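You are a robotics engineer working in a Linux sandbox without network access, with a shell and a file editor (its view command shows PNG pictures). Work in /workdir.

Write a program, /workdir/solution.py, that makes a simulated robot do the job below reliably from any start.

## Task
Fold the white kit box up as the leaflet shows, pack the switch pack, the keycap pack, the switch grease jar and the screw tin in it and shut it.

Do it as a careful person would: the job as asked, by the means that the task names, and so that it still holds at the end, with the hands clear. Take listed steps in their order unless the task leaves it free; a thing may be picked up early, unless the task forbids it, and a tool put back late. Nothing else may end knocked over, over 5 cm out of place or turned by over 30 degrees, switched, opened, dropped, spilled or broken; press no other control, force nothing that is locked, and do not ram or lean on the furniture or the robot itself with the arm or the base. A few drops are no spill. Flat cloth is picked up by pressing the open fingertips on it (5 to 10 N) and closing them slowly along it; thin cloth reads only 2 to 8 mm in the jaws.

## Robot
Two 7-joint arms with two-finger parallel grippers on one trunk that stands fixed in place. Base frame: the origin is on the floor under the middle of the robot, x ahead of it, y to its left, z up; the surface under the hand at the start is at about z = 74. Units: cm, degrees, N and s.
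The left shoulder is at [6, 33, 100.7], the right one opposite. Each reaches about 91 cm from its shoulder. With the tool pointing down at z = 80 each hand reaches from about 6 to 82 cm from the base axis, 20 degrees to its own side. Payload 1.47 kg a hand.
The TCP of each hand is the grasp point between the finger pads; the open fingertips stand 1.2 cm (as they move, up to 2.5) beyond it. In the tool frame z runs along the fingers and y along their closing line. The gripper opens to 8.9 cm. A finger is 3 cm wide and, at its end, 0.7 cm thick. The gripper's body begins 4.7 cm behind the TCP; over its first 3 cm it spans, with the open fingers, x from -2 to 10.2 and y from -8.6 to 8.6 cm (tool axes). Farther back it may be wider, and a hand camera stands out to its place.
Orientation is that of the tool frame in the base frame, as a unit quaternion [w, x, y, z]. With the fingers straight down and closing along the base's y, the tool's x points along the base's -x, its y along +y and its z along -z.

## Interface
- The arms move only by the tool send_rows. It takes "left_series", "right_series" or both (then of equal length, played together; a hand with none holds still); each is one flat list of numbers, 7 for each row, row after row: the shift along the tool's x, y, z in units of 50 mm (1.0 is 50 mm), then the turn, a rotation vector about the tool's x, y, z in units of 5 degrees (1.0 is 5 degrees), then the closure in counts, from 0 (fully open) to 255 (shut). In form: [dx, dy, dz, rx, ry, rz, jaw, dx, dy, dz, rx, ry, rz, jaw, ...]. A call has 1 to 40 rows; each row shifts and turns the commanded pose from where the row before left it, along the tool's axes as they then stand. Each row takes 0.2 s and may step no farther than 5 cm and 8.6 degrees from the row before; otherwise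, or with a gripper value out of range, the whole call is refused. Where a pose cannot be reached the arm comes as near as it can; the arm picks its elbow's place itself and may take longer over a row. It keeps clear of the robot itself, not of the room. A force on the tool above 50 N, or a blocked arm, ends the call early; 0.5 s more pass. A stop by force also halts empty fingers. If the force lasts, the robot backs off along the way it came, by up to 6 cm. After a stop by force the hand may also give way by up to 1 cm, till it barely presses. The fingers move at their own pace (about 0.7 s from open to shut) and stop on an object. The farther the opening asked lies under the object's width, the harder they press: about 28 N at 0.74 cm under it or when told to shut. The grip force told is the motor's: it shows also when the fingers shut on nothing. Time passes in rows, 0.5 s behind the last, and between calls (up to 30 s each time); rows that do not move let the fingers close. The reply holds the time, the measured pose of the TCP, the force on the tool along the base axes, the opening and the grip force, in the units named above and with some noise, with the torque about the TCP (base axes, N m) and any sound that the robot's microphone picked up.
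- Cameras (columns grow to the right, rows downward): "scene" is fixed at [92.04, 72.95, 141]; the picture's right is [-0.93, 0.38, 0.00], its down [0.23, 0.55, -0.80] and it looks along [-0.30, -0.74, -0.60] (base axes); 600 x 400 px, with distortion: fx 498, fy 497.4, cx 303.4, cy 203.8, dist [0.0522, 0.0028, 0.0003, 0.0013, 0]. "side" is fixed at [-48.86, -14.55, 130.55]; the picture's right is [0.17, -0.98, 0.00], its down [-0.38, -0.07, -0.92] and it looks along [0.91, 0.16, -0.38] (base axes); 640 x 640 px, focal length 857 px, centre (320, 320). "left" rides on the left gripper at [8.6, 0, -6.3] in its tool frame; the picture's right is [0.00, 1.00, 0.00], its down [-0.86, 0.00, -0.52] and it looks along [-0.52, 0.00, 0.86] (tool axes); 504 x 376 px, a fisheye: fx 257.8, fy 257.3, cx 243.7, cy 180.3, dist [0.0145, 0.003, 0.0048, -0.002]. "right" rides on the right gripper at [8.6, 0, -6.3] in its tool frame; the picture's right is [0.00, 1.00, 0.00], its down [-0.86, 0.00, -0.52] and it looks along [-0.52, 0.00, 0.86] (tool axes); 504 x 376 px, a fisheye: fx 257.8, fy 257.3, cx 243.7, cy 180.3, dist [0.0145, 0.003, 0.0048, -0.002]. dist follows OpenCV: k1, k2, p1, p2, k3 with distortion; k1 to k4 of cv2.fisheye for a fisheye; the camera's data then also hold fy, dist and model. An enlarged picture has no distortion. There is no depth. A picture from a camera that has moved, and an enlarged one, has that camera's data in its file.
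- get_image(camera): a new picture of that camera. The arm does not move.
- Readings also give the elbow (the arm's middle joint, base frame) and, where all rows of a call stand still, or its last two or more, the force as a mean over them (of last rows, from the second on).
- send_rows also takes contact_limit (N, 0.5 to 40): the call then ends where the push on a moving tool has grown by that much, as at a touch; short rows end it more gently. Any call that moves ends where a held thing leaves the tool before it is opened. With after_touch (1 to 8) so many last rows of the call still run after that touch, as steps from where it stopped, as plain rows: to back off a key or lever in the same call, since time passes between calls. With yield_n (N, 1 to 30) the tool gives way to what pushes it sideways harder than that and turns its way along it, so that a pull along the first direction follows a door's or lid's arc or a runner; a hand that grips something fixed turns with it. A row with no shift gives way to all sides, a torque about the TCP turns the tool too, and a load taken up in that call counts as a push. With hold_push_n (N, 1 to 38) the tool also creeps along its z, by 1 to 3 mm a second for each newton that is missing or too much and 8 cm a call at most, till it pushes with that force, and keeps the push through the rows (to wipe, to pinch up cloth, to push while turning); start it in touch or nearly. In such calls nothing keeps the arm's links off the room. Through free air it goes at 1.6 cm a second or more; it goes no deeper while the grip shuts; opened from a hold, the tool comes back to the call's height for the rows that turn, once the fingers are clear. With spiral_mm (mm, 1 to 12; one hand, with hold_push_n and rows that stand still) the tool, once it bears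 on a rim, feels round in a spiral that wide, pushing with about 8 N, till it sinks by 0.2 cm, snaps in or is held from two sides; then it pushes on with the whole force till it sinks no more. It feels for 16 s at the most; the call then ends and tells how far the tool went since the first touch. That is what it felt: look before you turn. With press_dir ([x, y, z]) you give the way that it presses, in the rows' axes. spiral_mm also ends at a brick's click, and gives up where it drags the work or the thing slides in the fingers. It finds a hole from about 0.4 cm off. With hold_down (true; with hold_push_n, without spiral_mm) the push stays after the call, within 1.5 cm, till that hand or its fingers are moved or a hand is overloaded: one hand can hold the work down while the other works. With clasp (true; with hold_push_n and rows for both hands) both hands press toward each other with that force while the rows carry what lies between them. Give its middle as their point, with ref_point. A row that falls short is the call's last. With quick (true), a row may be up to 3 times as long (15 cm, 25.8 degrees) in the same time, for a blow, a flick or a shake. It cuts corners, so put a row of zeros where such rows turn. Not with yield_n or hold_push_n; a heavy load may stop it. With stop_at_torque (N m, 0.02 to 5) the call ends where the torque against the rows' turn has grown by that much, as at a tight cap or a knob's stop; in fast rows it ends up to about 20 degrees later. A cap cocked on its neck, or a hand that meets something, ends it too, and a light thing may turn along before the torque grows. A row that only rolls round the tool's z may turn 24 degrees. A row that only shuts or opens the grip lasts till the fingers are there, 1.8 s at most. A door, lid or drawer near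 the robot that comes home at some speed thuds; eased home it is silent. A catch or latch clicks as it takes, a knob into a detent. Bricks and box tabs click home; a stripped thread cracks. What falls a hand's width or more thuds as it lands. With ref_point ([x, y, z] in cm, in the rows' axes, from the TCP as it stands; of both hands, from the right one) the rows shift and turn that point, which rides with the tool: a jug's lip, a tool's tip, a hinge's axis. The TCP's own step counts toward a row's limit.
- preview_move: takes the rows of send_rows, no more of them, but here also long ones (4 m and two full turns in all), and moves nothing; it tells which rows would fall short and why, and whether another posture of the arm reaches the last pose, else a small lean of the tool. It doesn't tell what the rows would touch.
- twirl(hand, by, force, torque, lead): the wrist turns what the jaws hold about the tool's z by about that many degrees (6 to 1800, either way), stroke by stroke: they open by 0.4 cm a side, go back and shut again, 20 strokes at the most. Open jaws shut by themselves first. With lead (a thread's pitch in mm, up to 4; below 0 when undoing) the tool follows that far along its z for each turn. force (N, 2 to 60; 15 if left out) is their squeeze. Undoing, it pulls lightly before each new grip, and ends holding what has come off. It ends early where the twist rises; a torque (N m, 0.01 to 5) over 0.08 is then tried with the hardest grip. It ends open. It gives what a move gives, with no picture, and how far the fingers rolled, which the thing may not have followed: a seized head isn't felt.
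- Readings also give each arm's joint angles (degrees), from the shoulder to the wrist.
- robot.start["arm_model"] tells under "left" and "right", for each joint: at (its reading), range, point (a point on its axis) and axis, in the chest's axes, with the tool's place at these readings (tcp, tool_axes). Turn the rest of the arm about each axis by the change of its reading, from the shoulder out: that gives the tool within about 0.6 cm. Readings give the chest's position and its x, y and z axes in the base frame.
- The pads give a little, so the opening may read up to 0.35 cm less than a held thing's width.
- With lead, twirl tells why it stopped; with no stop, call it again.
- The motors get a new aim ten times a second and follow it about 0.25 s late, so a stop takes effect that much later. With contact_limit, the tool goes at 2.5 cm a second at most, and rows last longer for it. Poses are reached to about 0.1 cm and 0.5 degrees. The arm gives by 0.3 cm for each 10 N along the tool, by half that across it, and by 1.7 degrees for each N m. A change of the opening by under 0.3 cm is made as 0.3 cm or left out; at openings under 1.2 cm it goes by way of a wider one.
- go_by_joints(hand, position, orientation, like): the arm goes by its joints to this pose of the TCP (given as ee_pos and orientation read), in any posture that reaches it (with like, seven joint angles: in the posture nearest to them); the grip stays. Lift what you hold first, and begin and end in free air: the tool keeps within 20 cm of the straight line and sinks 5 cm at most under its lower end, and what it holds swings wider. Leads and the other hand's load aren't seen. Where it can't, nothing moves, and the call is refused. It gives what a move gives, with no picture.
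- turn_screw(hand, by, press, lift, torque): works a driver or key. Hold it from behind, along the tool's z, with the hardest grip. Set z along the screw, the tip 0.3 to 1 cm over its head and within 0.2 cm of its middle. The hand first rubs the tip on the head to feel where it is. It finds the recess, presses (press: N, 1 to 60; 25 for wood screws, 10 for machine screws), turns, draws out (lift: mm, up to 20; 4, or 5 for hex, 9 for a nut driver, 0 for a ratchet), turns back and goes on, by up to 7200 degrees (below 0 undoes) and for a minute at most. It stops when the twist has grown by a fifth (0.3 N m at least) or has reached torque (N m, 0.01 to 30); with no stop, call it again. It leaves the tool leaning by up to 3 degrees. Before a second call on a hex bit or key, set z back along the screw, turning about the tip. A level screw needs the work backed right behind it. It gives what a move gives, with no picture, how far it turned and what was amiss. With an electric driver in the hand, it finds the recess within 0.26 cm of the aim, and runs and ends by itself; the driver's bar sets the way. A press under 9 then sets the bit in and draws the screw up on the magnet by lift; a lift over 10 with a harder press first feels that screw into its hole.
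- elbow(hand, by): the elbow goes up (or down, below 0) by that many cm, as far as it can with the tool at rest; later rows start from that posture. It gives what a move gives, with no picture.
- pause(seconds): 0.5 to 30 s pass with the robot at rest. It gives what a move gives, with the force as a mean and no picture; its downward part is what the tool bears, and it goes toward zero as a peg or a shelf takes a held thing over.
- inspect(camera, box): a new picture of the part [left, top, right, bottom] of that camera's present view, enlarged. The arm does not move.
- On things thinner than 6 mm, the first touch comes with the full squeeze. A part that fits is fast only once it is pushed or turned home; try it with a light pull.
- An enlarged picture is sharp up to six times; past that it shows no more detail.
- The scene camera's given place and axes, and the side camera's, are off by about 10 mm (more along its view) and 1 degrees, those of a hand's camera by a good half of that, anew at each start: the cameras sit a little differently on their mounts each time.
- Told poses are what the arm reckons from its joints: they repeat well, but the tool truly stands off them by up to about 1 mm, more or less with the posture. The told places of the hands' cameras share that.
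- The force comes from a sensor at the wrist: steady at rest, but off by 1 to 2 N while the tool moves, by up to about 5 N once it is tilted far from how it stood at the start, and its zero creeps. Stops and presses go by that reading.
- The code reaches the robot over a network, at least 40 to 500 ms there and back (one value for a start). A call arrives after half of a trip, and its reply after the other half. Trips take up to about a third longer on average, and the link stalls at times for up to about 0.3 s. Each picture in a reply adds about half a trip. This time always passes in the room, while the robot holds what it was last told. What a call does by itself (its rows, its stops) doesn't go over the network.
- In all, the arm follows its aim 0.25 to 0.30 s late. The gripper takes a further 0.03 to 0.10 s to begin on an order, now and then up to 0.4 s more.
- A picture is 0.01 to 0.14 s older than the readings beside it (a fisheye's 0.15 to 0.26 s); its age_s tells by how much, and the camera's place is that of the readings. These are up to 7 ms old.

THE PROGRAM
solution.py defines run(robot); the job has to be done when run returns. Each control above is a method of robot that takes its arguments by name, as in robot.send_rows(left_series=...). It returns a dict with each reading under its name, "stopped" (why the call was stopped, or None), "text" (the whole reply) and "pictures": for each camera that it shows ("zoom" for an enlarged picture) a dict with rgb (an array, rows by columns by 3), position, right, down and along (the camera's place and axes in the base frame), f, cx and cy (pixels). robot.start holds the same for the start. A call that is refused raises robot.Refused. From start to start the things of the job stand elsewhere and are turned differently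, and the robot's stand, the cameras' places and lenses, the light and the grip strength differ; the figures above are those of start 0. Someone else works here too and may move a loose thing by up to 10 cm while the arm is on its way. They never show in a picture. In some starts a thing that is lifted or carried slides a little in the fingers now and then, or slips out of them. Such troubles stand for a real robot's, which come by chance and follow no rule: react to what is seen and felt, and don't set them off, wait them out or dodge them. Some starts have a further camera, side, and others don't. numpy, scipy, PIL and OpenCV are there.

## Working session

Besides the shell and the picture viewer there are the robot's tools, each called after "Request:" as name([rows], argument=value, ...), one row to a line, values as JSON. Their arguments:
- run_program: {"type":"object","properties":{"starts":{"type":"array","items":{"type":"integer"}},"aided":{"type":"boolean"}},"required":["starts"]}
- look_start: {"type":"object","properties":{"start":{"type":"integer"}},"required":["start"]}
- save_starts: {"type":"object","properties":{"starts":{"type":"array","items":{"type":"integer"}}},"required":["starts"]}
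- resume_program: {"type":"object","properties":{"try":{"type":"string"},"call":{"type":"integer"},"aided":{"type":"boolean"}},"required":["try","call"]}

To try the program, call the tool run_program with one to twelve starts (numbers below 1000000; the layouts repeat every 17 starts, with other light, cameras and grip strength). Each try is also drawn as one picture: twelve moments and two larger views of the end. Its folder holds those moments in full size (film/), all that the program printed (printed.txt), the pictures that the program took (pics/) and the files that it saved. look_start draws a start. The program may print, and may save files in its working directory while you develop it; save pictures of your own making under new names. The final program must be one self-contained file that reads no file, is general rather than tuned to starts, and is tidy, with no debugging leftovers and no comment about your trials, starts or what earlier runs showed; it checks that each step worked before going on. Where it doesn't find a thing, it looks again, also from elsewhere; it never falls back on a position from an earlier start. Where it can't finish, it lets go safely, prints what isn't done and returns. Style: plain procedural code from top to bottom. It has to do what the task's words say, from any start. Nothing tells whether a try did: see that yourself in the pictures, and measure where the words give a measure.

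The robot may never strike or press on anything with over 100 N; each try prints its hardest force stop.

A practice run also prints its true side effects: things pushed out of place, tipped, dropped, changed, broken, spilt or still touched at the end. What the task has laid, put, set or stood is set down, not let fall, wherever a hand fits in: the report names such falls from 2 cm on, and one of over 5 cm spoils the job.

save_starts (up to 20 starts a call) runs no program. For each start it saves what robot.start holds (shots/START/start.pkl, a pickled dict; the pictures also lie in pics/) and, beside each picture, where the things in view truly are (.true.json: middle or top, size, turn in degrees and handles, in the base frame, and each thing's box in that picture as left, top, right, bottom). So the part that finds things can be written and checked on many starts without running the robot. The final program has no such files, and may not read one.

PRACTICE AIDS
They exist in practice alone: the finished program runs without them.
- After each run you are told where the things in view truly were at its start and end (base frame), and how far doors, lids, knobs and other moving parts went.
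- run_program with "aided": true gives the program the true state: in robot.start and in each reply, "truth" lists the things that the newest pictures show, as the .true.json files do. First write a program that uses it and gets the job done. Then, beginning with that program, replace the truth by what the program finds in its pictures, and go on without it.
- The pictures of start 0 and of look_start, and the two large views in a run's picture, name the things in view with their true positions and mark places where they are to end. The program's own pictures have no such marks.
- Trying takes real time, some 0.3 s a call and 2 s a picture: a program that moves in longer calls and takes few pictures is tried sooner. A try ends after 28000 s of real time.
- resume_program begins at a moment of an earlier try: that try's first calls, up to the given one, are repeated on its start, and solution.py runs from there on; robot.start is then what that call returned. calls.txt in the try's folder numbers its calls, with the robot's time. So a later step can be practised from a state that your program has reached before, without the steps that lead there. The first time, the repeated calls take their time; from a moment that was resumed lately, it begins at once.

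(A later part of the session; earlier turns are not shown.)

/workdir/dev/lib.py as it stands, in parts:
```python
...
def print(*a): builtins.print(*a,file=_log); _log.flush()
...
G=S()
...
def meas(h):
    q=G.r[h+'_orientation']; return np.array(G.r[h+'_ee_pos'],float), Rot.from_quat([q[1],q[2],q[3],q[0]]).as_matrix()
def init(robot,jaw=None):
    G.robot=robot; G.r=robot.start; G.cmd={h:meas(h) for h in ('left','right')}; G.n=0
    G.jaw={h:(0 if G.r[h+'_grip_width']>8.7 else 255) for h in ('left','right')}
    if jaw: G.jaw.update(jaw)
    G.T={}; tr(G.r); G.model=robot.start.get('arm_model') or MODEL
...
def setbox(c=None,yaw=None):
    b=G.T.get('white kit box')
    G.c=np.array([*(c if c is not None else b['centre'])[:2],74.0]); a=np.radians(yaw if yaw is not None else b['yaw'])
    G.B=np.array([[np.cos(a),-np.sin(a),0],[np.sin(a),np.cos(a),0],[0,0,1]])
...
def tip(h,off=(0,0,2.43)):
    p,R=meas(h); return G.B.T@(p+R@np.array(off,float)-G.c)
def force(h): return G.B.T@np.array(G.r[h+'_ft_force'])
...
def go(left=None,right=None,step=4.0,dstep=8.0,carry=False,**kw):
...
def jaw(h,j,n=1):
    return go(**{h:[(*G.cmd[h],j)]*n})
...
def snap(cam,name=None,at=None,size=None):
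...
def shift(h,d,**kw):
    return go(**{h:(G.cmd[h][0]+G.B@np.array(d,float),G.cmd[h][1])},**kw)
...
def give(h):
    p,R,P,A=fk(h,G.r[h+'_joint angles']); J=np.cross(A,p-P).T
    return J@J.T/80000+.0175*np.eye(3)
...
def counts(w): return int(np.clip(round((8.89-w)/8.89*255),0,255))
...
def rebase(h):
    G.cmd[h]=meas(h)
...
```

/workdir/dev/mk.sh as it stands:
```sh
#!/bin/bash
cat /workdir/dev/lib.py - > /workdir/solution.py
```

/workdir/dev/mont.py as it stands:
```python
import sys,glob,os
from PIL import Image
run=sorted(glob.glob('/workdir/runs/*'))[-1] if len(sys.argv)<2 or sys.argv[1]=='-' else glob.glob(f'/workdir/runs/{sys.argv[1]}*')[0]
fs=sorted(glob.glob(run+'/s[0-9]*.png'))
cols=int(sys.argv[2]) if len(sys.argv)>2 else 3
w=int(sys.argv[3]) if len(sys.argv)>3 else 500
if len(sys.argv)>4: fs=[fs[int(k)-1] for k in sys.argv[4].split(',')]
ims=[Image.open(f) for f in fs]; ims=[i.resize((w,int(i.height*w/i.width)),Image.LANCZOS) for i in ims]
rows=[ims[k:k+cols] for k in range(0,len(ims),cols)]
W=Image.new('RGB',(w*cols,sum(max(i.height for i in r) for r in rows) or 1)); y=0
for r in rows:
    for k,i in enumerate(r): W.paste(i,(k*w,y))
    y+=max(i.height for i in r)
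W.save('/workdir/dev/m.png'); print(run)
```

Request:
resume_program(try="025_start7", call=133, aided=true)

```text
start 7: the program ran to its end; ended at 268 s after 14 calls; force stops 0; side effects: parts box is still touched; picture: runs/027_start7/film.png
truly, at the start (base frame, cm): white kit box middle [44.2, -10.4, 74.1], turned -136.0 degrees; switch pack middle [61.3, 1.4, 74.9], turned -37.0 degrees; white kit box inside top [44.3, -10.5, 74.3], turned -136.0 degrees; keycap pack middle [64.4, 8.9, 74.8], turned 129.0 degrees; switch grease jar middle [72.3, 13.4, 75.0], turned -65.0 degrees; screw tin middle [78.7, 18.2, 74.8], turned -49.0 degrees; white kit box right back ear middle [41.2, -25.3, 74.1], turned to 0.0 degrees (shut 90.0, open 0.0); white kit box back wall middle [50.2, -16.5, 74.1], turned to -0.0 degrees (shut 90.0, open 0.0); white kit box right side middle [35.2, -19.2, 74.1], turned to 0.0 degrees (shut 90.0, open 0.0); white kit box right lid wing middle [47.8, -30.5, 74.1], turned to 0.0 degrees (shut 90.0, open 0.0); white kit box lid middle [55.8, -22.3, 74.1], turned to -0.0 degrees (shut 90.0, open 0.0); white kit box front wall middle [38.2, -4.3, 74.1], turned to -0.0 degrees (shut 90.0, open 0.0); white kit box right front ear middle [29.1, -12.9, 74.1], turned to -0.0 degrees (shut 90.0, open 0.0); white kit box wall top middle [36.3, -2.3, 74.1], turned to -0.0 degrees (shut 90.0, open 0.0); white kit box left back ear middle [59.1, -7.7, 74.1], turned to 0.0 degrees (shut 90.0, open 0.0); white kit box left side middle [53.2, -1.6, 74.1], turned to 0.0 degrees (shut 90.0, open 0.0)
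truly, at the end (base frame, cm): white kit box middle [40.0, -10.6, 74.1], turned -136.0 degrees; switch pack middle [61.3, 1.4, 74.9], turned -37.0 degrees; white kit box inside top [40.1, -10.7, 74.3], turned -136.0 degrees; keycap pack middle [64.4, 8.9, 74.8], turned 129.0 degrees; switch grease jar middle [72.3, 13.4, 75.0], turned -65.0 degrees; screw tin middle [78.7, 18.2, 74.8], turned -49.0 degrees; white kit box back wall middle [46.0, -16.7, 74.2], turned to 0.4 degrees (shut 90.0, open 0.0); white kit box inner wall middle [35.2, -5.7, 79.5], turned to 55.0 degrees (shut 90.0, open 0.0); white kit box right back ear middle [38.9, -21.0, 77.0], turned to 72.2 degrees (shut 90.0, open 0.0); white kit box wall top middle [33.6, -4.1, 78.2], turned to 50.8 degrees (shut 90.0, open 0.0); white kit box left back ear middle [50.3, -9.7, 77.0], turned to 73.5 degrees (shut 90.0, open 0.0); white kit box front wall middle [34.6, -5.1, 76.0], turned to 51.3 degrees (shut 90.0, open 0.0); white kit box right side middle [32.4, -18.0, 76.5], turned to 79.7 degrees (shut 90.0, open 0.0); white kit box left front ear middle [41.1, -0.6, 77.0], turned to 79.2 degrees (shut 90.0, open 0.0); white kit box left side middle [47.6, -3.2, 76.5], turned to 79.7 degrees (shut 90.0, open 0.0); white kit box right front ear middle [30.0, -11.5, 77.0], turned to 79.2 degrees (shut 90.0, open 0.0)
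truly, parts that move: white kit box right back ear turns from 90 (shut) to 0 (open) degrees: 0 at the start, 0 to 72.3 on the way, 72.2 at the end; white kit box back wall turns from 90 (shut) to 0 (open) degrees: -0 at the start, -0 to 4.6 on the way, 0.4 at the end; white kit box right side turns from 90 (shut) to 0 (open) degrees: 0 at the start, 0 to 89.9 on the way, 79.7 at the end; white kit box right lid wing turns from 90 (shut) to 0 (open) degrees: 0 at the start, 0 to 0 on the way, 0 at the end; white kit box lid turns from 90 (shut) to 0 (open) degrees: -0 at the start, -0.1 to -0 on the way, -0.1 at the end; white kit box front wall turns from 90 (shut) to 0 (open) degrees: -0 at the start, -0 to 90.5 on the way, 51.3 at the end; white kit box right front ear turns from 90 (shut) to 0 (open) degrees: -0 at the start, -0 to 79.2 on the way, 79.2 at the end; white kit box wall top turns from 90 (shut) to 0 (open) degrees: -0 at the start, -0 to 93.8 on the way, 50.8 at the end
```

```bash
cd /workdir; cat runs/027*/log.txt; python3 dev/mont.py - 2 600
```

```text
   2.4 tip [-1.96 -5.29  2.28] F [-0.83  4.02 -5.1 ] w 1.96 22.0 wt=90 iw=72 fw=89 bw=2 lfe=90 rbe=72 lbe=74 ls=90 rs=90
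   2.8 tip [-1.95 -5.32  2.57] F [-0.84  4.73 -6.5 ] w 1.8 22.2 wt=85 iw=79 fw=89 bw=3 lfe=90 rbe=72 lbe=74 rs=90 ls=90
   3.1 tip [-1.95 -5.38  2.94] F [-2.19  5.21 -6.1 ] w 1.52 27.1 wt=77 iw=92 fw=89 bw=5 lfe=90 rbe=72 lbe=74 rs=89 ls=89
   3.1 tip [-1.94 -5.4   2.95] F [-1.06  5.79 -6.4 ] w 1.48 26.0 wt=76 iw=94 fw=89 bw=5 lfe=90 rbe=72 lbe=74 rs=89 ls=89
   2.4 tip [-1.97 -5.53  2.34] F [-1.11  3.73 -3.8 ] w 1.48 25.9 wt=76 iw=94 fw=89 bw=2 lfe=90 rbe=72 lbe=74 rs=89 ls=89
   1.9 tip [-1.95 -5.57  2.08] F [-0.53 -2.55  4.1 ] w 1.48 25.3 wt=75 iw=96 fw=89 bw=1 lfe=90 rbe=72 lbe=74 rs=88 ls=88
   1.5 tip [-1.95 -5.56  2.08] F [ 0.22 -6.08 13.6 ] w 1.44 24.6 wt=74 iw=96 fw=90 bw=1 lfe=90 rbe=72 lbe=74 rs=88 ls=88
   1.2 tip [-1.95 -5.55  2.08] F [ 0.38 -8.34 18.3 ] w 1.44 24.3 wt=73 iw=98 fw=90 bw=1 lfe=90 rbe=72 lbe=74 ls=88 rs=88
   0.9 tip [-1.95 -5.53  2.08] F [  1.12 -11.02  25.4 ] w 1.44 24.5 wt=72 iw=99 fw=90 lfe=91 rbe=72 lbe=74 ls=88 rs=88
   0.6 tip [-1.95 -5.52  2.08] F [  0.86 -12.15  31.4 ] w 1.4 24.4 wt=71 iw=100 fw=90 lfe=91 rbe=72 lbe=74 ls=88 rs=88
snap 1 rock wt=71 iw=100 fw=90 bw=0 lfe=91 rbe=72 lbe=74 ls=88 rs=88 l=-0
   open tip [-1.98 -5.45  2.2 ] F [0.39 2.69 0.  ] w 3.0 0.9 wt=67 iw=86 fw=88 lfe=89 rbe=72 lbe=74 ls=88 rs=88
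   off tip [-1.9  -5.55  9.71] F [-0.21 -0.07  0.3 ] w 2.96 0.0 iw=55 rbe=72 wt=51 lbe=74 fw=51 rs=80 lfe=79 ls=80
snap 2 rock bw=0 iw=55 rbe=72 wt=51 lbe=74 fw=51 rs=80 lfe=79 ls=80 l=-0
/workdir/runs/027_start7
```

```bash
cd /workdir; tail -16 runs/026*/calls.txt | cut -c1-150; dev/mk.sh <<'E'
def run(robot):
    init(robot,dict(left=255,right=255)); setbox((40.0,-10.5),-135.7)
    h='left'
    def s(tag):
        print('  ',tag,'tip',tip(h),'F',force(h),'w',G.r[h+'_grip_width'],G.r[h+'_gripper_force'],[(t['name'][14:],t['now']) for t in G.r['truth'] if t['name'][14:] in('front wall','wall top','inner wall')])
    G.r=robot.pause(seconds=.5); s('start')
    snap('right','r'); snap('left','l')
    for box in ([40,20,250,180],[250,20,460,180]):
        r=robot.inspect(camera='right',box=box); G.n+=1; Image.fromarray(r['pictures']['zoom']['rgb']).save(f's{G.n:02d}.png')
    print([ (t['name'],{k:v for k,v in t.items() if k!='name'}) for t in r['truth'] if 'inner' in t['name']])
    for j in (232,224,216,208,200):
        jaw(h,j,3); s(j)
E
```

```text
131 247.6 s send_rows
132 249.1 s send_rows
133 250.5 s send_rows
134 251.6 s send_rows
135 252.7 s send_rows
136 254.3 s send_rows
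137 255.8 s send_rows
138 257.3 s send_rows
139 259.4 s send_rows
140 261.1 s send_rows
141 262.8 s send_rows
142 262.9 s inspect
143 264.2 s send_rows
144 265.7 s send_rows
145 267.6 s send_rows
146 267.8 s inspect
```

Request:
resume_program(try="026_start7", call=143, aided=true)

```text
start 7: the program ran to its end; ended at 275 s after 10 calls; force stops 0; side effects: parts box is still touched; parts box inner is still touched; picture: runs/028_start7/film.png
truly, at the start (base frame, cm): white kit box middle [44.2, -10.4, 74.1], turned -136.0 degrees; switch pack middle [61.3, 1.4, 74.9], turned -37.0 degrees; white kit box inside top [44.3, -10.5, 74.3], turned -136.0 degrees; keycap pack middle [64.4, 8.9, 74.8], turned 129.0 degrees; switch grease jar middle [72.3, 13.4, 75.0], turned -65.0 degrees; screw tin middle [78.7, 18.2, 74.8], turned -49.0 degrees; white kit box right back ear middle [41.2, -25.3, 74.1], turned to 0.0 degrees (shut 90.0, open 0.0); white kit box back wall middle [50.2, -16.5, 74.1], turned to -0.0 degrees (shut 90.0, open 0.0); white kit box right side middle [35.2, -19.2, 74.1], turned to 0.0 degrees (shut 90.0, open 0.0); white kit box right lid wing middle [47.8, -30.5, 74.1], turned to 0.0 degrees (shut 90.0, open 0.0); white kit box lid middle [55.8, -22.3, 74.1], turned to -0.0 degrees (shut 90.0, open 0.0); white kit box front wall middle [38.2, -4.3, 74.1], turned to -0.0 degrees (shut 90.0, open 0.0); white kit box right front ear middle [29.1, -12.9, 74.1], turned to -0.0 degrees (shut 90.0, open 0.0); white kit box wall top middle [36.3, -2.3, 74.1], turned to -0.0 degrees (shut 90.0, open 0.0); white kit box left back ear middle [59.1, -7.7, 74.1], turned to 0.0 degrees (shut 90.0, open 0.0); white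 kit box left side middle [53.2, -1.6, 74.1], turned to 0.0 degrees (shut 90.0, open 0.0)
truly, at the end (base frame, cm): white kit box middle [40.0, -10.6, 74.1], turned -136.0 degrees; switch pack middle [61.3, 1.4, 74.9], turned -37.0 degrees; white kit box inside top [40.1, -10.7, 74.3], turned -136.0 degrees; keycap pack middle [64.4, 8.9, 74.8], turned 129.0 degrees; switch grease jar middle [72.3, 13.4, 75.0], turned -65.0 degrees; screw tin middle [78.7, 18.2, 74.8], turned -49.0 degrees; white kit box wall top middle [35.8, -6.3, 79.1], turned to 70.9 degrees (shut 90.0, open 0.0); white kit box inner wall middle [36.5, -7.0, 76.9], turned to 95.1 degrees (shut 90.0, open 0.0); white kit box front wall middle [35.6, -6.1, 76.6], turned to 88.6 degrees (shut 90.0, open 0.0); white kit box back wall middle [46.0, -16.7, 74.2], turned to 0.6 degrees (shut 90.0, open 0.0); white kit box left front ear middle [41.1, -1.3, 76.6], turned to 89.5 degrees (shut 90.0, open 0.0); white kit box right back ear middle [39.2, -20.7, 76.6], turned to 72.2 degrees (shut 90.0, open 0.0); white kit box left back ear middle [50.0, -10.0, 76.6], turned to 73.5 degrees (shut 90.0, open 0.0); white kit box right side middle [32.7, -17.7, 76.6], turned to 88.2 degrees (shut 90.0, open 0.0); white kit box left side middle [47.3, -3.4, 76.6], turned to 88.2 degrees (shut 90.0, open 0.0); white kit box lid middle [51.6, -22.5, 74.2], turned to -0.1 degrees (shut 90.0, open 0.0)
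truly, parts that move: white kit box right back ear turns from 90 (shut) to 0 (open) degrees: 0 at the start, 0 to 72.3 on the way, 72.2 at the end; white kit box back wall turns from 90 (shut) to 0 (open) degrees: -0 at the start, -0 to 3.6 on the way, 0.6 at the end; white kit box right side turns from 90 (shut) to 0 (open) degrees: 0 at the start, 0 to 89.9 on the way, 88.2 at the end; white kit box right lid wing turns from 90 (shut) to 0 (open) degrees: 0 at the start, 0 to 0 on the way, 0 at the end; white kit box lid turns from 90 (shut) to 0 (open) degrees: -0 at the start, -0.1 to -0 on the way, -0.1 at the end; white kit box front wall turns from 90 (shut) to 0 (open) degrees: -0 at the start, -0 to 90.6 on the way, 88.6 at the end; white kit box right front ear turns from 90 (shut) to 0 (open) degrees: -0 at the start, -0 to 89.8 on the way, 89.5 at the end; white kit box wall top turns from 90 (shut) to 0 (open) degrees: -0 at the start, -0 to 93.8 on the way, 70.9 at the end
```

```bash
cd /workdir; cat runs/028*/log.txt; python3 dev/mont.py - 2 700
```

```text
   start tip [-1.97 -5.78  2.21] F [-0.25 -2.83  2.8 ] w 0.92 27.5 [('wall top', 66.7), ('inner wall', 113.2), ('front wall', 90.1)]
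snap 1 r wt=67 iw=113 fw=90 bw=1 lfe=90 rbe=72 lbe=74 rfe=90 rs=88 ls=88
snap 2 l wt=67 iw=113 fw=90 bw=1 lfe=90 rbe=72 lbe=74 rfe=90 rs=88 ls=88
[('white kit box inner wall', {'centre': [36.1, -6.6, 76.9], 'handles': [[36.1, -6.6, 75.3]], 'moves': 'turns', 'axis': [0.72, 0.7, 0.0], 'pivot': [36.1, -6.6, 79.2], 'now': 113.2, 'shut_open': [90.0, 0.0]})]
   232 tip [-1.99 -5.71  2.28] F [0.34 0.78 2.2 ] w 1.12 9.3 [('wall top', 69.9), ('inner wall', 106.3), ('front wall', 89.6)]
   224 tip [-1.99 -5.68  2.22] F [-0.61  3.95  0.8 ] w 1.24 3.2 [('wall top', 71.0), ('inner wall', 102.7), ('front wall', 89.3)]
   216 tip [-1.99 -5.68  2.22] F [-0.9   3.81  0.7 ] w 1.24 4.0 [('wall top', 71.0), ('inner wall', 102.7), ('front wall', 89.3)]
   208 tip [-1.92 -5.68  2.23] F [ 0.46  2.9  -1.1 ] w 1.68 1.5 [('wall top', 70.9), ('inner wall', 98.5), ('front wall', 89.0)]
   200 tip [-1.93 -5.68  2.27] F [0.89 2.77 0.1 ] w 2.04 1.2 [('wall top', 70.9), ('inner wall', 95.1), ('front wall', 88.6)]
/workdir/runs/028_start7
```

View /workdir/dev/m.png

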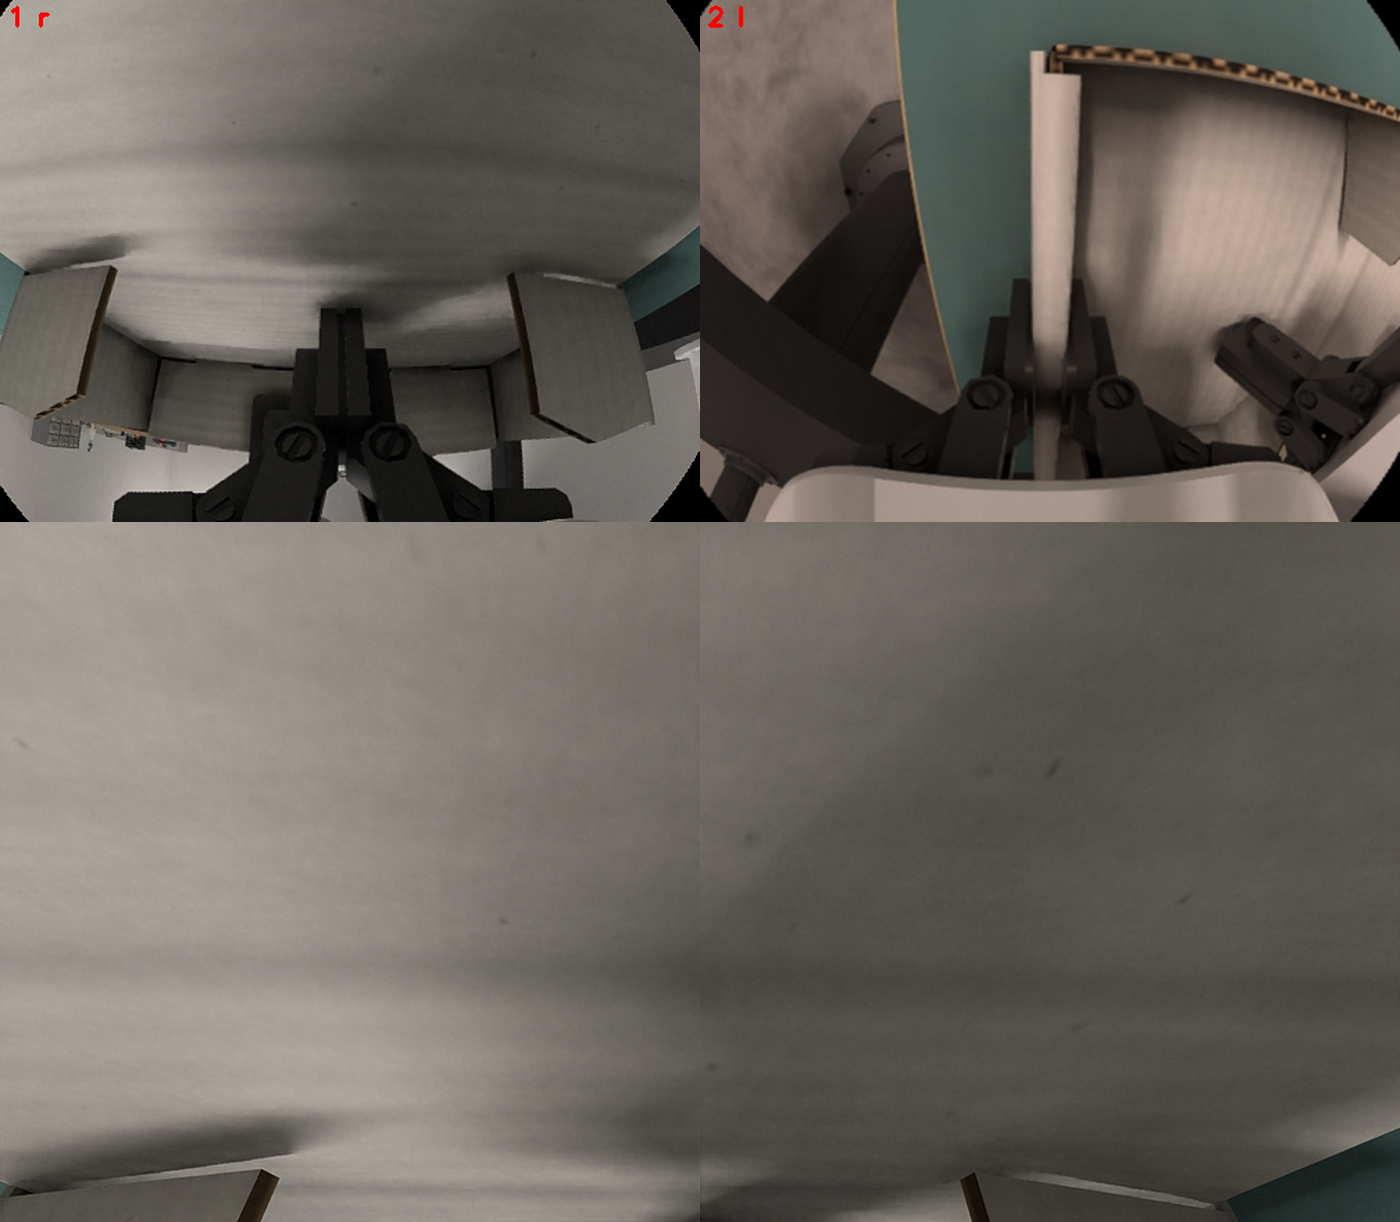

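```bash
cd /workdir; dev/mk.sh <<'E'
def run(robot):
    init(robot,dict(left=255,right=255)); setbox((40.0,-10.5),-135.7)
    h='left'
    def z():
      for box in ([100,235,225,300],[270,235,395,300]):
        r=robot.inspect(camera='right',box=box); G.n+=1; Image.fromarray(np.ascontiguousarray(r['pictures']['zoom']['rgb'][::-1,::-1])).save(f's{G.n:02d}.png')
    z()
    jaw(h,232,3); z(); jaw(h,200,3); z()
E
```

```text
(no output)
```

Request:
resume_program(try="026_start7", call=143, aided=true)

```text
start 7: the program ran to its end; ended at 270 s after 8 calls; force stops 0; side effects: parts box is still touched; parts box inner is still touched; picture: runs/029_start7/film.png
truly, at the start (base frame, cm): white kit box middle [44.2, -10.4, 74.1], turned -136.0 degrees; switch pack middle [61.3, 1.4, 74.9], turned -37.0 degrees; white kit box inside top [44.3, -10.5, 74.3], turned -136.0 degrees; keycap pack middle [64.4, 8.9, 74.8], turned 129.0 degrees; switch grease jar middle [72.3, 13.4, 75.0], turned -65.0 degrees; screw tin middle [78.7, 18.2, 74.8], turned -49.0 degrees; white kit box right back ear middle [41.2, -25.3, 74.1], turned to 0.0 degrees (shut 90.0, open 0.0); white kit box back wall middle [50.2, -16.5, 74.1], turned to -0.0 degrees (shut 90.0, open 0.0); white kit box right side middle [35.2, -19.2, 74.1], turned to 0.0 degrees (shut 90.0, open 0.0); white kit box right lid wing middle [47.8, -30.5, 74.1], turned to 0.0 degrees (shut 90.0, open 0.0); white kit box lid middle [55.8, -22.3, 74.1], turned to -0.0 degrees (shut 90.0, open 0.0); white kit box front wall middle [38.2, -4.3, 74.1], turned to -0.0 degrees (shut 90.0, open 0.0); white kit box right front ear middle [29.1, -12.9, 74.1], turned to -0.0 degrees (shut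 90.0, open 0.0); white kit box wall top middle [36.3, -2.3, 74.1], turned to -0.0 degrees (shut 90.0, open 0.0); white kit box left back ear middle [59.1, -7.7, 74.1], turned to 0.0 degrees (shut 90.0, open 0.0); white kit box left side middle [53.2, -1.6, 74.1], turned to 0.0 degrees (shut 90.0, open 0.0)
truly, at the end (base frame, cm): white kit box middle [40.0, -10.6, 74.1], turned -136.0 degrees; switch pack middle [61.3, 1.4, 74.9], turned -37.0 degrees; white kit box inside top [40.1, -10.7, 74.3], turned -136.0 degrees; keycap pack middle [64.4, 8.9, 74.8], turned 129.0 degrees; switch grease jar middle [72.3, 13.4, 75.0], turned -65.0 degrees; screw tin middle [78.7, 18.2, 74.8], turned -49.0 degrees; white kit box wall top middle [35.8, -6.3, 79.1], turned to 71.6 degrees (shut 90.0, open 0.0); white kit box inner wall middle [36.4, -7.0, 76.9], turned to 96.0 degrees (shut 90.0, open 0.0); white kit box front wall middle [35.6, -6.1, 76.6], turned to 88.8 degrees (shut 90.0, open 0.0); white kit box back wall middle [46.0, -16.7, 74.2], turned to 0.6 degrees (shut 90.0, open 0.0); white kit box left front ear middle [41.1, -1.3, 76.7], turned to 89.5 degrees (shut 90.0, open 0.0); white kit box right back ear middle [39.2, -20.7, 76.6], turned to 72.2 degrees (shut 90.0, open 0.0); white kit box left back ear middle [50.1, -9.9, 76.6], turned to 73.5 degrees (shut 90.0, open 0.0); white kit box right front ear middle [30.7, -11.5, 76.7], turned to 89.5 degrees (shut 90.0, open 0.0); white kit box right side middle [32.7, -17.7, 76.6], turned to 88.0 degrees (shut 90.0, open 0.0); white kit box left side middle [47.3, -3.4, 76.6], turned to 88.0 degrees (shut 90.0, open 0.0)
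truly, parts that move: white kit box right back ear turns from 90 (shut) to 0 (open) degrees: 0 at the start, 0 to 72.2 on the way, 72.2 at the end; white kit box back wall turns from 90 (shut) to 0 (open) degrees: -0 at the start, -0 to 0.6 on the way, 0.6 at the end; white kit box right side turns from 90 (shut) to 0 (open) degrees: 0 at the start, 0 to 88.2 on the way, 88 at the end; white kit box right lid wing turns from 90 (shut) to 0 (open) degrees: 0 at the start, 0 to 0 on the way, 0 at the end; white kit box lid turns from 90 (shut) to 0 (open) degrees: -0 at the start, -0 to -0 on the way, -0 at the end; white kit box front wall turns from 90 (shut) to 0 (open) degrees: -0 at the start, -0 to 90.1 on the way, 88.8 at the end; white kit box right front ear turns from 90 (shut) to 0 (open) degrees: -0 at the start, -0 to 89.8 on the way, 89.5 at the end; white kit box wall top turns from 90 (shut) to 0 (open) degrees: -0 at the start, -0 to 71.6 on the way, 71.6 at the end
```

```bash
cd /workdir; python3 dev/mont.py - 2 750
```

```text
/workdir/runs/029_start7
```

View /workdir/dev/m.png

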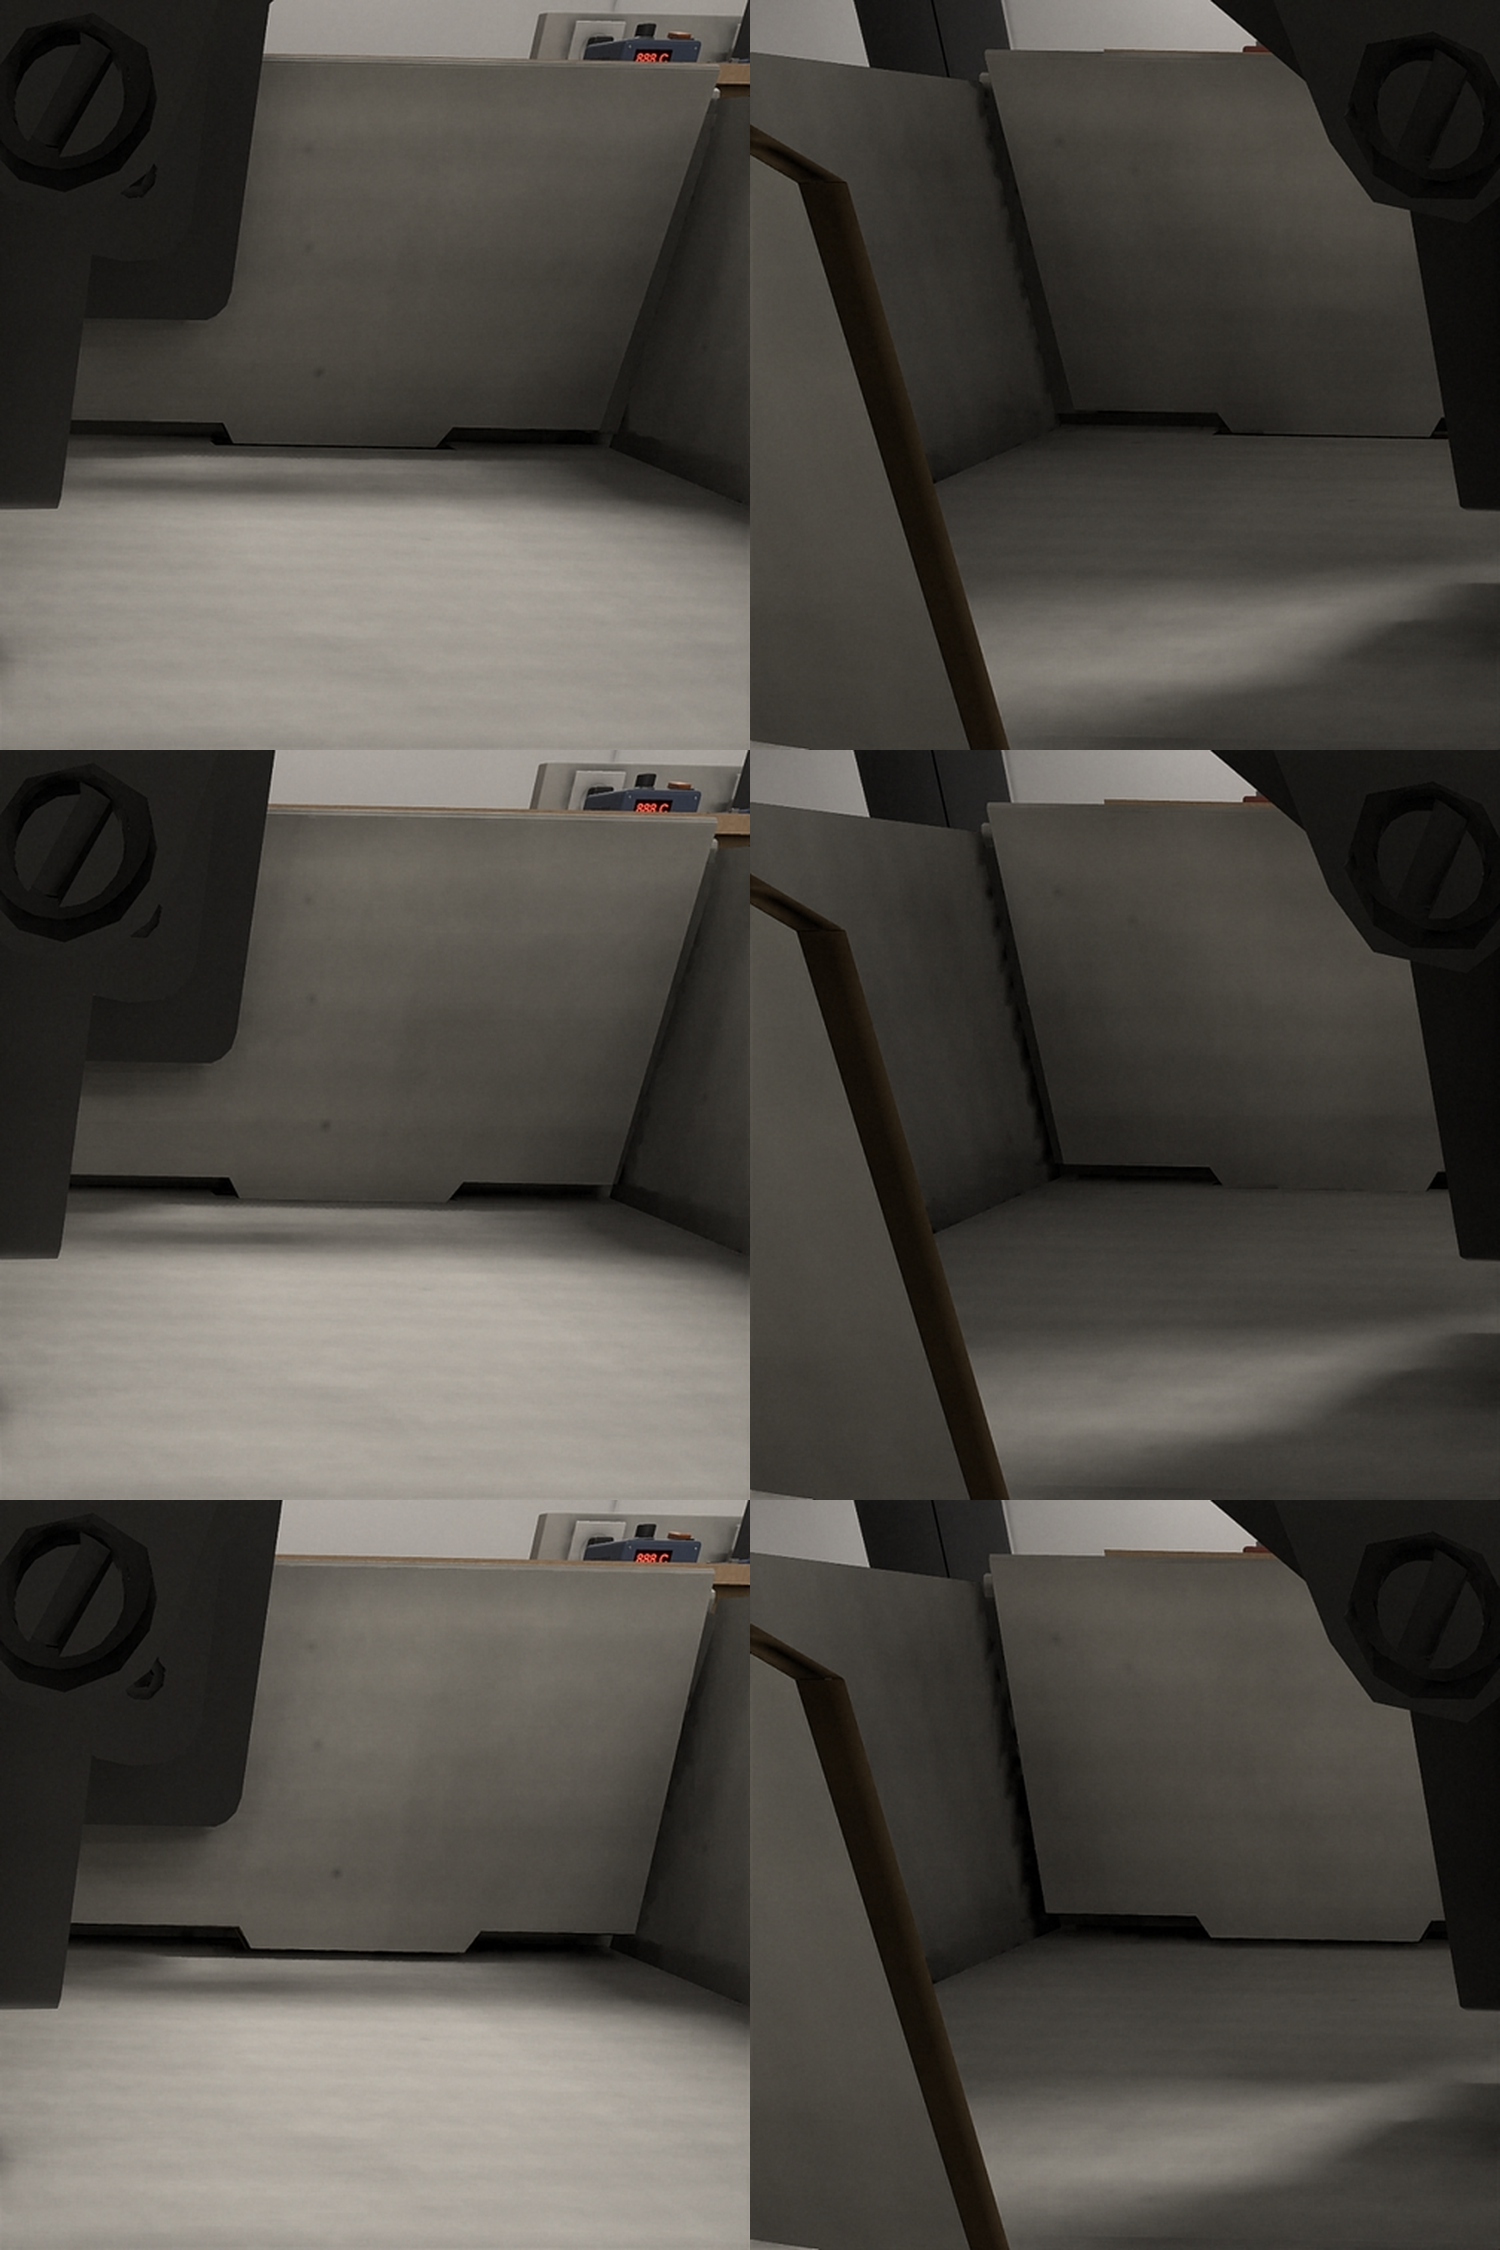

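```bash
cd /workdir; dev/mk.sh <<'E'
def run(robot):
    init(robot,dict(left=255,right=255)); setbox((40.0,-10.5),-135.7)
    h='left'; C=give(h); p0,R=meas(h); F0=np.array(G.r['left_ft_force'])
    def s(tag):
        print('  ',tag,'tip',tip(h),'F',force(h),'w',G.r[h+'_grip_width'],G.r[h+'_gripper_force'],[(t['name'][14:],t['now']) for t in G.r['truth'] if t['name'][14:] in('front wall','wall top','inner wall')])
    for f in (8,16,24,32,40,48,56):
        go(left=[(p0-C@(G.B@np.array([0,3,f])),R)]*3); s(f)
        if G.r['stopped']: break
    r=robot.inspect(camera='right',box=[100,235,225,300]); G.n+=1; Image.fromarray(np.ascontiguousarray(r['pictures']['zoom']['rgb'][::-1,::-1])).save(f's{G.n:02d}.png')
    rebase(h); jaw(h,counts(3)); s('open'); shift(h,(0,0,9),step=1.5); s('off')
E
```

```text
(no output)
```

Request:
resume_program(try="026_start7", call=143, aided=true)

```text
start 7: the program ran to its end; ended at 277 s after 10 calls; force stops 1, the hardest at 50 N; side effects: parts box is still touched; parts box inner is still touched; picture: runs/030_start7/film.png
truly, at the start (base frame, cm): white kit box middle [44.2, -10.4, 74.1], turned -136.0 degrees; switch pack middle [61.3, 1.4, 74.9], turned -37.0 degrees; white kit box inside top [44.3, -10.5, 74.3], turned -136.0 degrees; keycap pack middle [64.4, 8.9, 74.8], turned 129.0 degrees; switch grease jar middle [72.3, 13.4, 75.0], turned -65.0 degrees; screw tin middle [78.7, 18.2, 74.8], turned -49.0 degrees; white kit box right back ear middle [41.2, -25.3, 74.1], turned to 0.0 degrees (shut 90.0, open 0.0); white kit box back wall middle [50.2, -16.5, 74.1], turned to -0.0 degrees (shut 90.0, open 0.0); white kit box right side middle [35.2, -19.2, 74.1], turned to 0.0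 degrees (shut 90.0, open 0.0); white kit box right lid wing middle [47.8, -30.5, 74.1], turned to 0.0 degrees (shut 90.0, open 0.0); white kit box lid middle [55.8, -22.3, 74.1], turned to -0.0 degrees (shut 90.0, open 0.0); white kit box front wall middle [38.2, -4.3, 74.1], turned to -0.0 degrees (shut 90.0, open 0.0); white kit box right front ear middle [29.1, -12.9, 74.1], turned to -0.0 degrees (shut 90.0, open 0.0); white kit box wall top middle [36.3, -2.3, 74.1], turned to -0.0 degrees (shut 90.0, open 0.0); white kit box left back ear middle [59.1, -7.7, 74.1], turned to 0.0 degrees (shut 90.0, open 0.0); white kit box left side middle [53.2, -1.6, 74.1], turned to 0.0 degrees (shut 90.0, open 0.0)
truly, at the end (base frame, cm): white kit box middle [39.7, -10.4, 74.1], turned -134.0 degrees; switch pack middle [61.3, 1.4, 74.9], turned -37.0 degrees; white kit box inside top [39.8, -10.5, 74.3], turned -134.0 degrees; keycap pack middle [64.4, 8.9, 74.8], turned 129.0 degrees; switch grease jar middle [72.3, 13.4, 75.0], turned -65.0 degrees; screw tin middle [78.7, 18.2, 74.8], turned -49.0 degrees; white kit box wall top middle [35.5, -6.3, 79.0], turned to 80.2 degrees (shut 90.0, open 0.0); white kit box front wall middle [35.2, -6.1, 76.6], turned to 89.5 degrees (shut 90.0, open 0.0); white kit box inner wall middle [35.8, -6.6, 76.7], turned to 98.8 degrees (shut 90.0, open 0.0); white kit box back wall middle [45.8, -16.4, 74.2], turned to 0.0 degrees (shut 90.0, open 0.0); white kit box right back ear middle [39.1, -20.5, 76.6], turned to 72.1 degrees (shut 90.0, open 0.0); white kit box left front ear middle [40.6, -1.1, 76.6], turned to 89.6 degrees (shut 90.0, open 0.0); white kit box left back ear middle [49.7, -9.6, 76.6], turned to 73.3 degrees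 (shut 90.0, open 0.0); white kit box right side middle [32.5, -17.7, 76.6], turned to 88.8 degrees (shut 90.0, open 0.0); white kit box right front ear middle [30.4, -11.5, 76.6], turned to 89.6 degrees (shut 90.0, open 0.0); white kit box left side middle [46.8, -3.1, 76.6], turned to 88.8 degrees (shut 90.0, open 0.0)
truly, parts that move: white kit box right back ear turns from 90 (shut) to 0 (open) degrees: 0 at the start, 0 to 72.2 on the way, 72.1 at the end; white kit box back wall turns from 90 (shut) to 0 (open) degrees: -0 at the start, -0 to 0.6 on the way, 0 at the end; white kit box right side turns from 90 (shut) to 0 (open) degrees: 0 at the start, 0 to 88.8 on the way, 88.8 at the end; white kit box right lid wing turns from 90 (shut) to 0 (open) degrees: 0 at the start, 0 to 0 on the way, 0 at the end; white kit box lid turns from 90 (shut) to 0 (open) degrees: -0 at the start, -0 to -0 on the way, -0 at the end; white kit box front wall turns from 90 (shut) to 0 (open) degrees: -0 at the start, -0 to 90.1 on the way, 89.5 at the end; white kit box right front ear turns from 90 (shut) to 0 (open) degrees: -0 at the start, -0 to 89.7 on the way, 89.6 at the end; white kit box wall top turns from 90 (shut) to 0 (open) degrees: -0 at the start, -0 to 81.3 on the way, 80.2 at the end
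```

```bash
cd /workdir; cat runs/030*/log.txt
```

```text
   8 tip [-1.97 -5.78  2.2 ] F [0.33 1.91 8.8 ] w 0.92 26.8 [('wall top', 66.6), ('inner wall', 113.3), ('front wall', 90.1)]
   16 tip [-1.97 -5.78  2.2 ] F [ 1.77  0.09 17.1 ] w 0.92 27.1 [('wall top', 66.7), ('inner wall', 113.2), ('front wall', 90.1)]
   24 tip [-1.97 -5.78  2.2 ] F [ 1.67  2.14 21.4 ] w 0.92 27.3 [('wall top', 67.0), ('inner wall', 112.9), ('front wall', 90.1)]
   32 tip [-1.97 -5.79  2.18] F [ 1.73  3.06 28.1 ] w 0.92 28.1 [('wall top', 68.2), ('inner wall', 111.8), ('front wall', 90.0)]
   40 tip [-1.98 -5.8   2.17] F [ 1.78  5.11 32.5 ] w 0.96 27.5 [('wall top', 71.4), ('inner wall', 108.8), ('front wall', 89.9)]
   48 tip [-1.99 -5.8   2.05] F [ 2.62  5.41 36.2 ] w 0.96 28.2 [('wall top', 80.2), ('inner wall', 100.2), ('front wall', 89.6)]
   >> ['heard: click, click']
   56 tip [-1.97 -5.8   2.  ] F [ 1.27  5.74 42.5 ] w 0.96 27.6 [('wall top', 81.2), ('inner wall', 99.3), ('front wall', 89.5)]
   open tip [-1.99 -5.79  1.99] F [0.07 0.07 0.2 ] w 2.96 0.0 [('wall top', 81.0), ('inner wall', 98.1), ('front wall', 89.5)]
   >> ['stopped in row 6 (right hand): the force on the tool passed its limit at 50 N (the readings are from after the stop); the commande']
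   off tip [-1.79 -7.18  4.75] F [-0.15  0.99  0.6 ] w 2.96 0.1 [('wall top', 80.2), ('front wall', 89.5), ('inner wall', 98.8)]
```

```bash
cd /workdir; tail -11 runs/030*/calls.txt | cut -c1-150; dev/mk.sh <<'E'
def run(robot):
    init(robot,dict(left=169,right=255)); setbox((40.0,-10.5),-135.7)
    h='left'
    def s(tag):
        print('  ',tag,'tip',tip(h),'F',force(h),'R',tip('right'),force('right'),G.r['left_joint angles'],G.r['left_elbow'],G.r['right_joint angles'],G.r['right_elbow'],G.r['time_s'])
    s('start'); snap('scene','a')
    for k in range(6):
        shift(h,(0,0,1.5)); s(k)
        if G.r['stopped']: print(G.r['text']); break
    snap('scene','b')
E
```

```text
143 264.2 s send_rows
144 265.5 s send_rows
145 266.8 s send_rows
146 268.1 s send_rows
147 269.3 s send_rows
148 270.6 s send_rows
149 271.9 s send_rows
150 273.2 s send_rows
151 273.4 s inspect
152 275.5 s send_rows
153 277.2 s send_rows
```

Request:
resume_program(try="030_start7", call=152, aided=true)

```text
start 7: the program ran to its end; ended at 279 s after 5 calls; force stops 1, the hardest at 50 N; side effects: parts box is still touched; picture: runs/031_start7/film.png
truly, at the start (base frame, cm): white kit box middle [44.2, -10.4, 74.1], turned -136.0 degrees; switch pack middle [61.3, 1.4, 74.9], turned -37.0 degrees; white kit box inside top [44.3, -10.5, 74.3], turned -136.0 degrees; keycap pack middle [64.4, 8.9, 74.8], turned 129.0 degrees; switch grease jar middle [72.3, 13.4, 75.0], turned -65.0 degrees; screw tin middle [78.7, 18.2, 74.8], turned -49.0 degrees; white kit box right back ear middle [41.2, -25.3, 74.1], turned to 0.0 degrees (shut 90.0, open 0.0); white kit box back wall middle [50.2, -16.5, 74.1], turned to -0.0 degrees (shut 90.0, open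 0.0); white kit box right side middle [35.2, -19.2, 74.1], turned to 0.0 degrees (shut 90.0, open 0.0); white kit box right lid wing middle [47.8, -30.5, 74.1], turned to 0.0 degrees (shut 90.0, open 0.0); white kit box lid middle [55.8, -22.3, 74.1], turned to -0.0 degrees (shut 90.0, open 0.0); white kit box front wall middle [38.2, -4.3, 74.1], turned to -0.0 degrees (shut 90.0, open 0.0); white kit box right front ear middle [29.1, -12.9, 74.1], turned to -0.0 degrees (shut 90.0, open 0.0); white kit box wall top middle [36.3, -2.3, 74.1], turned to -0.0 degrees (shut 90.0, open 0.0); white kit box left back ear middle [59.1, -7.7, 74.1], turned to 0.0 degrees (shut 90.0, open 0.0); white kit box left side middle [53.2, -1.6, 74.1], turned to 0.0 degrees (shut 90.0, open 0.0)
truly, at the end (base frame, cm): white kit box middle [39.6, -10.4, 74.1], turned -134.0 degrees; switch pack middle [61.3, 1.4, 74.9], turned -37.0 degrees; white kit box inside top [39.7, -10.5, 74.3], turned -134.0 degrees; keycap pack middle [64.4, 8.9, 74.8], turned 129.0 degrees; switch grease jar middle [72.3, 13.4, 75.0], turned -65.0 degrees; screw tin middle [78.7, 18.2, 74.8], turned -49.0 degrees; white kit box wall top middle [35.4, -6.3, 79.0], turned to 79.5 degrees (shut 90.0, open 0.0); white kit box front wall middle [35.1, -6.1, 76.6], turned to 89.5 degrees (shut 90.0, open 0.0); white kit box inner wall middle [35.7, -6.6, 76.7], turned to 99.5 degrees (shut 90.0, open 0.0); white kit box back wall middle [45.7, -16.4, 74.2], turned to 0.0 degrees (shut 90.0, open 0.0); white kit box left front ear middle [40.5, -1.1, 76.6], turned to 89.6 degrees (shut 90.0, open 0.0); white kit box right back ear middle [39.0, -20.5, 76.6], turned to 72.1 degrees (shut 90.0, open 0.0);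 white kit box left back ear middle [49.6, -9.5, 76.6], turned to 73.4 degrees (shut 90.0, open 0.0); white kit box right front ear middle [30.3, -11.5, 76.6], turned to 89.6 degrees (shut 90.0, open 0.0); white kit box right side middle [32.5, -17.7, 76.6], turned to 88.7 degrees (shut 90.0, open 0.0); white kit box left side middle [46.7, -3.1, 76.6], turned to 88.7 degrees (shut 90.0, open 0.0)
truly, parts that move: white kit box right back ear turns from 90 (shut) to 0 (open) degrees: 0 at the start, 0 to 72.2 on the way, 72.1 at the end; white kit box back wall turns from 90 (shut) to 0 (open) degrees: -0 at the start, -0 to 2.4 on the way, 0 at the end; white kit box right side turns from 90 (shut) to 0 (open) degrees: 0 at the start, 0 to 88.7 on the way, 88.7 at the end; white kit box right lid wing turns from 90 (shut) to 0 (open) degrees: 0 at the start, 0 to 0 on the way, 0 at the end; white kit box lid turns from 90 (shut) to 0 (open) degrees: -0 at the start, -0 to -0 on the way, -0 at the end; white kit box front wall turns from 90 (shut) to 0 (open) degrees: -0 at the start, -0 to 90.1 on the way, 89.5 at the end; white kit box right front ear turns from 90 (shut) to 0 (open) degrees: -0 at the start, -0 to 89.7 on the way, 89.6 at the end; white kit box wall top turns from 90 (shut) to 0 (open) degrees: -0 at the start, -0 to 81.7 on the way, 79.5 at the end
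```

```bash
cd /workdir; cat runs/031*/log.txt; python3 dev/mont.py - 2 600
```

```text
   start tip [-1.98 -5.79  1.98] F [0.07 0.07 0.2 ] R [0.98 3.1  0.98] [-0.2  -1.35 29.5 ] [108.9, 40.5, -62.0, 120.6, 49.5, 48.9, 61.1] [3.59, 11.71, 121.39] [17.5, 19.2, -2.1, 129.2, 35.5, 52.0, 33.5] [20.0, -28.8, 126.59] 275.5
snap 1 a wt=81 iw=98 fw=90 bw=0 lfe=90 rbe=72 lbe=74 rfe=90 rs=89 ls=89
   0 tip [-1.98 -6.9   1.28] F [-1.52  8.61  3.2 ] R [0.97 3.1  0.99] [ 0.02 -1.41 29.7 ] [110.2, 39.8, -61.8, 123.2, 50.1, 47.0, 60.4] [3.2, 12.01, 121.61] [17.5, 19.2, -2.0, 129.2, 35.5, 52.0, 33.5] [20.0, -28.8, 126.59] 276.8
   1 tip [-1.86 -6.98  2.04] F [  0.53  14.29 -10.1 ] R [1.01 3.02 1.06] [ 0.37 -1.62 29.6 ] [110.9, 39.2, -62.9, 122.7, 48.2, 48.5, 61.9] [3.11, 12.28, 121.92] [17.6, 19.0, -2.0, 129.3, 35.2, 52.1, 33.8] [19.9, -28.79, 126.69] 277.6
   >> ['stopped in row 1 (right hand): the force on the tool passed its limit at 50 N (the readings are from after the stop); the commande']
   2 tip [-1.73 -7.19  3.16] F [0.06 0.5  0.1 ] R [1.06 2.99 1.06] [0.14 0.14 1.6 ] [112.4, 37.8, -64.7, 122.9, 46.3, 49.5, 63.1] [2.91, 13.01, 122.52] [17.8, 18.9, -2.1, 129.5, 34.9, 51.9, 34.0] [19.82, -28.8, 126.7] 278.7
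time_s: 278.7
left_ee_pos: [36.21, -4.16, 79.59]
left_orientation: [-0.003, 0.927, 0.375, 0.002]
left_ft_force: [0.3, -0.4, 0.1]
left_torque: [0.02, 0.02, 0.01]
left_grip_width: 2.96
left_gripper_force: 0.1
left_joint angles: [112.4, 37.8, -64.7, 122.9, 46.3, 49.5, 63.1]
left_elbow: [2.91, 13.01, 122.52]
right_ee_pos: [42.14, -14.26, 77.17]
right_orientation: [-0.107, 0.893, -0.37, -0.232]
right_ft_force: [0.0, -0.2, 1.6]
right_torque: [-0.03, 0.03, 0.05]
right_grip_width: 0.0
right_gripper_force: 21.8
right_joint angles: [17.8, 18.9, -2.1, 129.5, 34.9, 51.9, 34.0]
right_elbow: [19.82, -28.8, 126.7]
left joints allow a turn about the tool's z of: [270.0, -120.0]
chest position: [0.0, -0.01, 100.69]
chest axes: [[1.0, 0.0, 0.0], [0.0, 1.0, 0.0001], [0.0, -0.0001, 1.0]]
stops so far: 1, the hardest at 50 N
stopped in row 1 (right hand): the force on the tool passed its limit at 50 N (the readings are from after the stop); the commanded pose is now the measured one
snap 2 b wt=80 fw=90 iw=100 bw=0 lfe=90 rbe=72 lbe=73 rfe=90 rs=89 ls=89
/workdir/runs/031_start7
```

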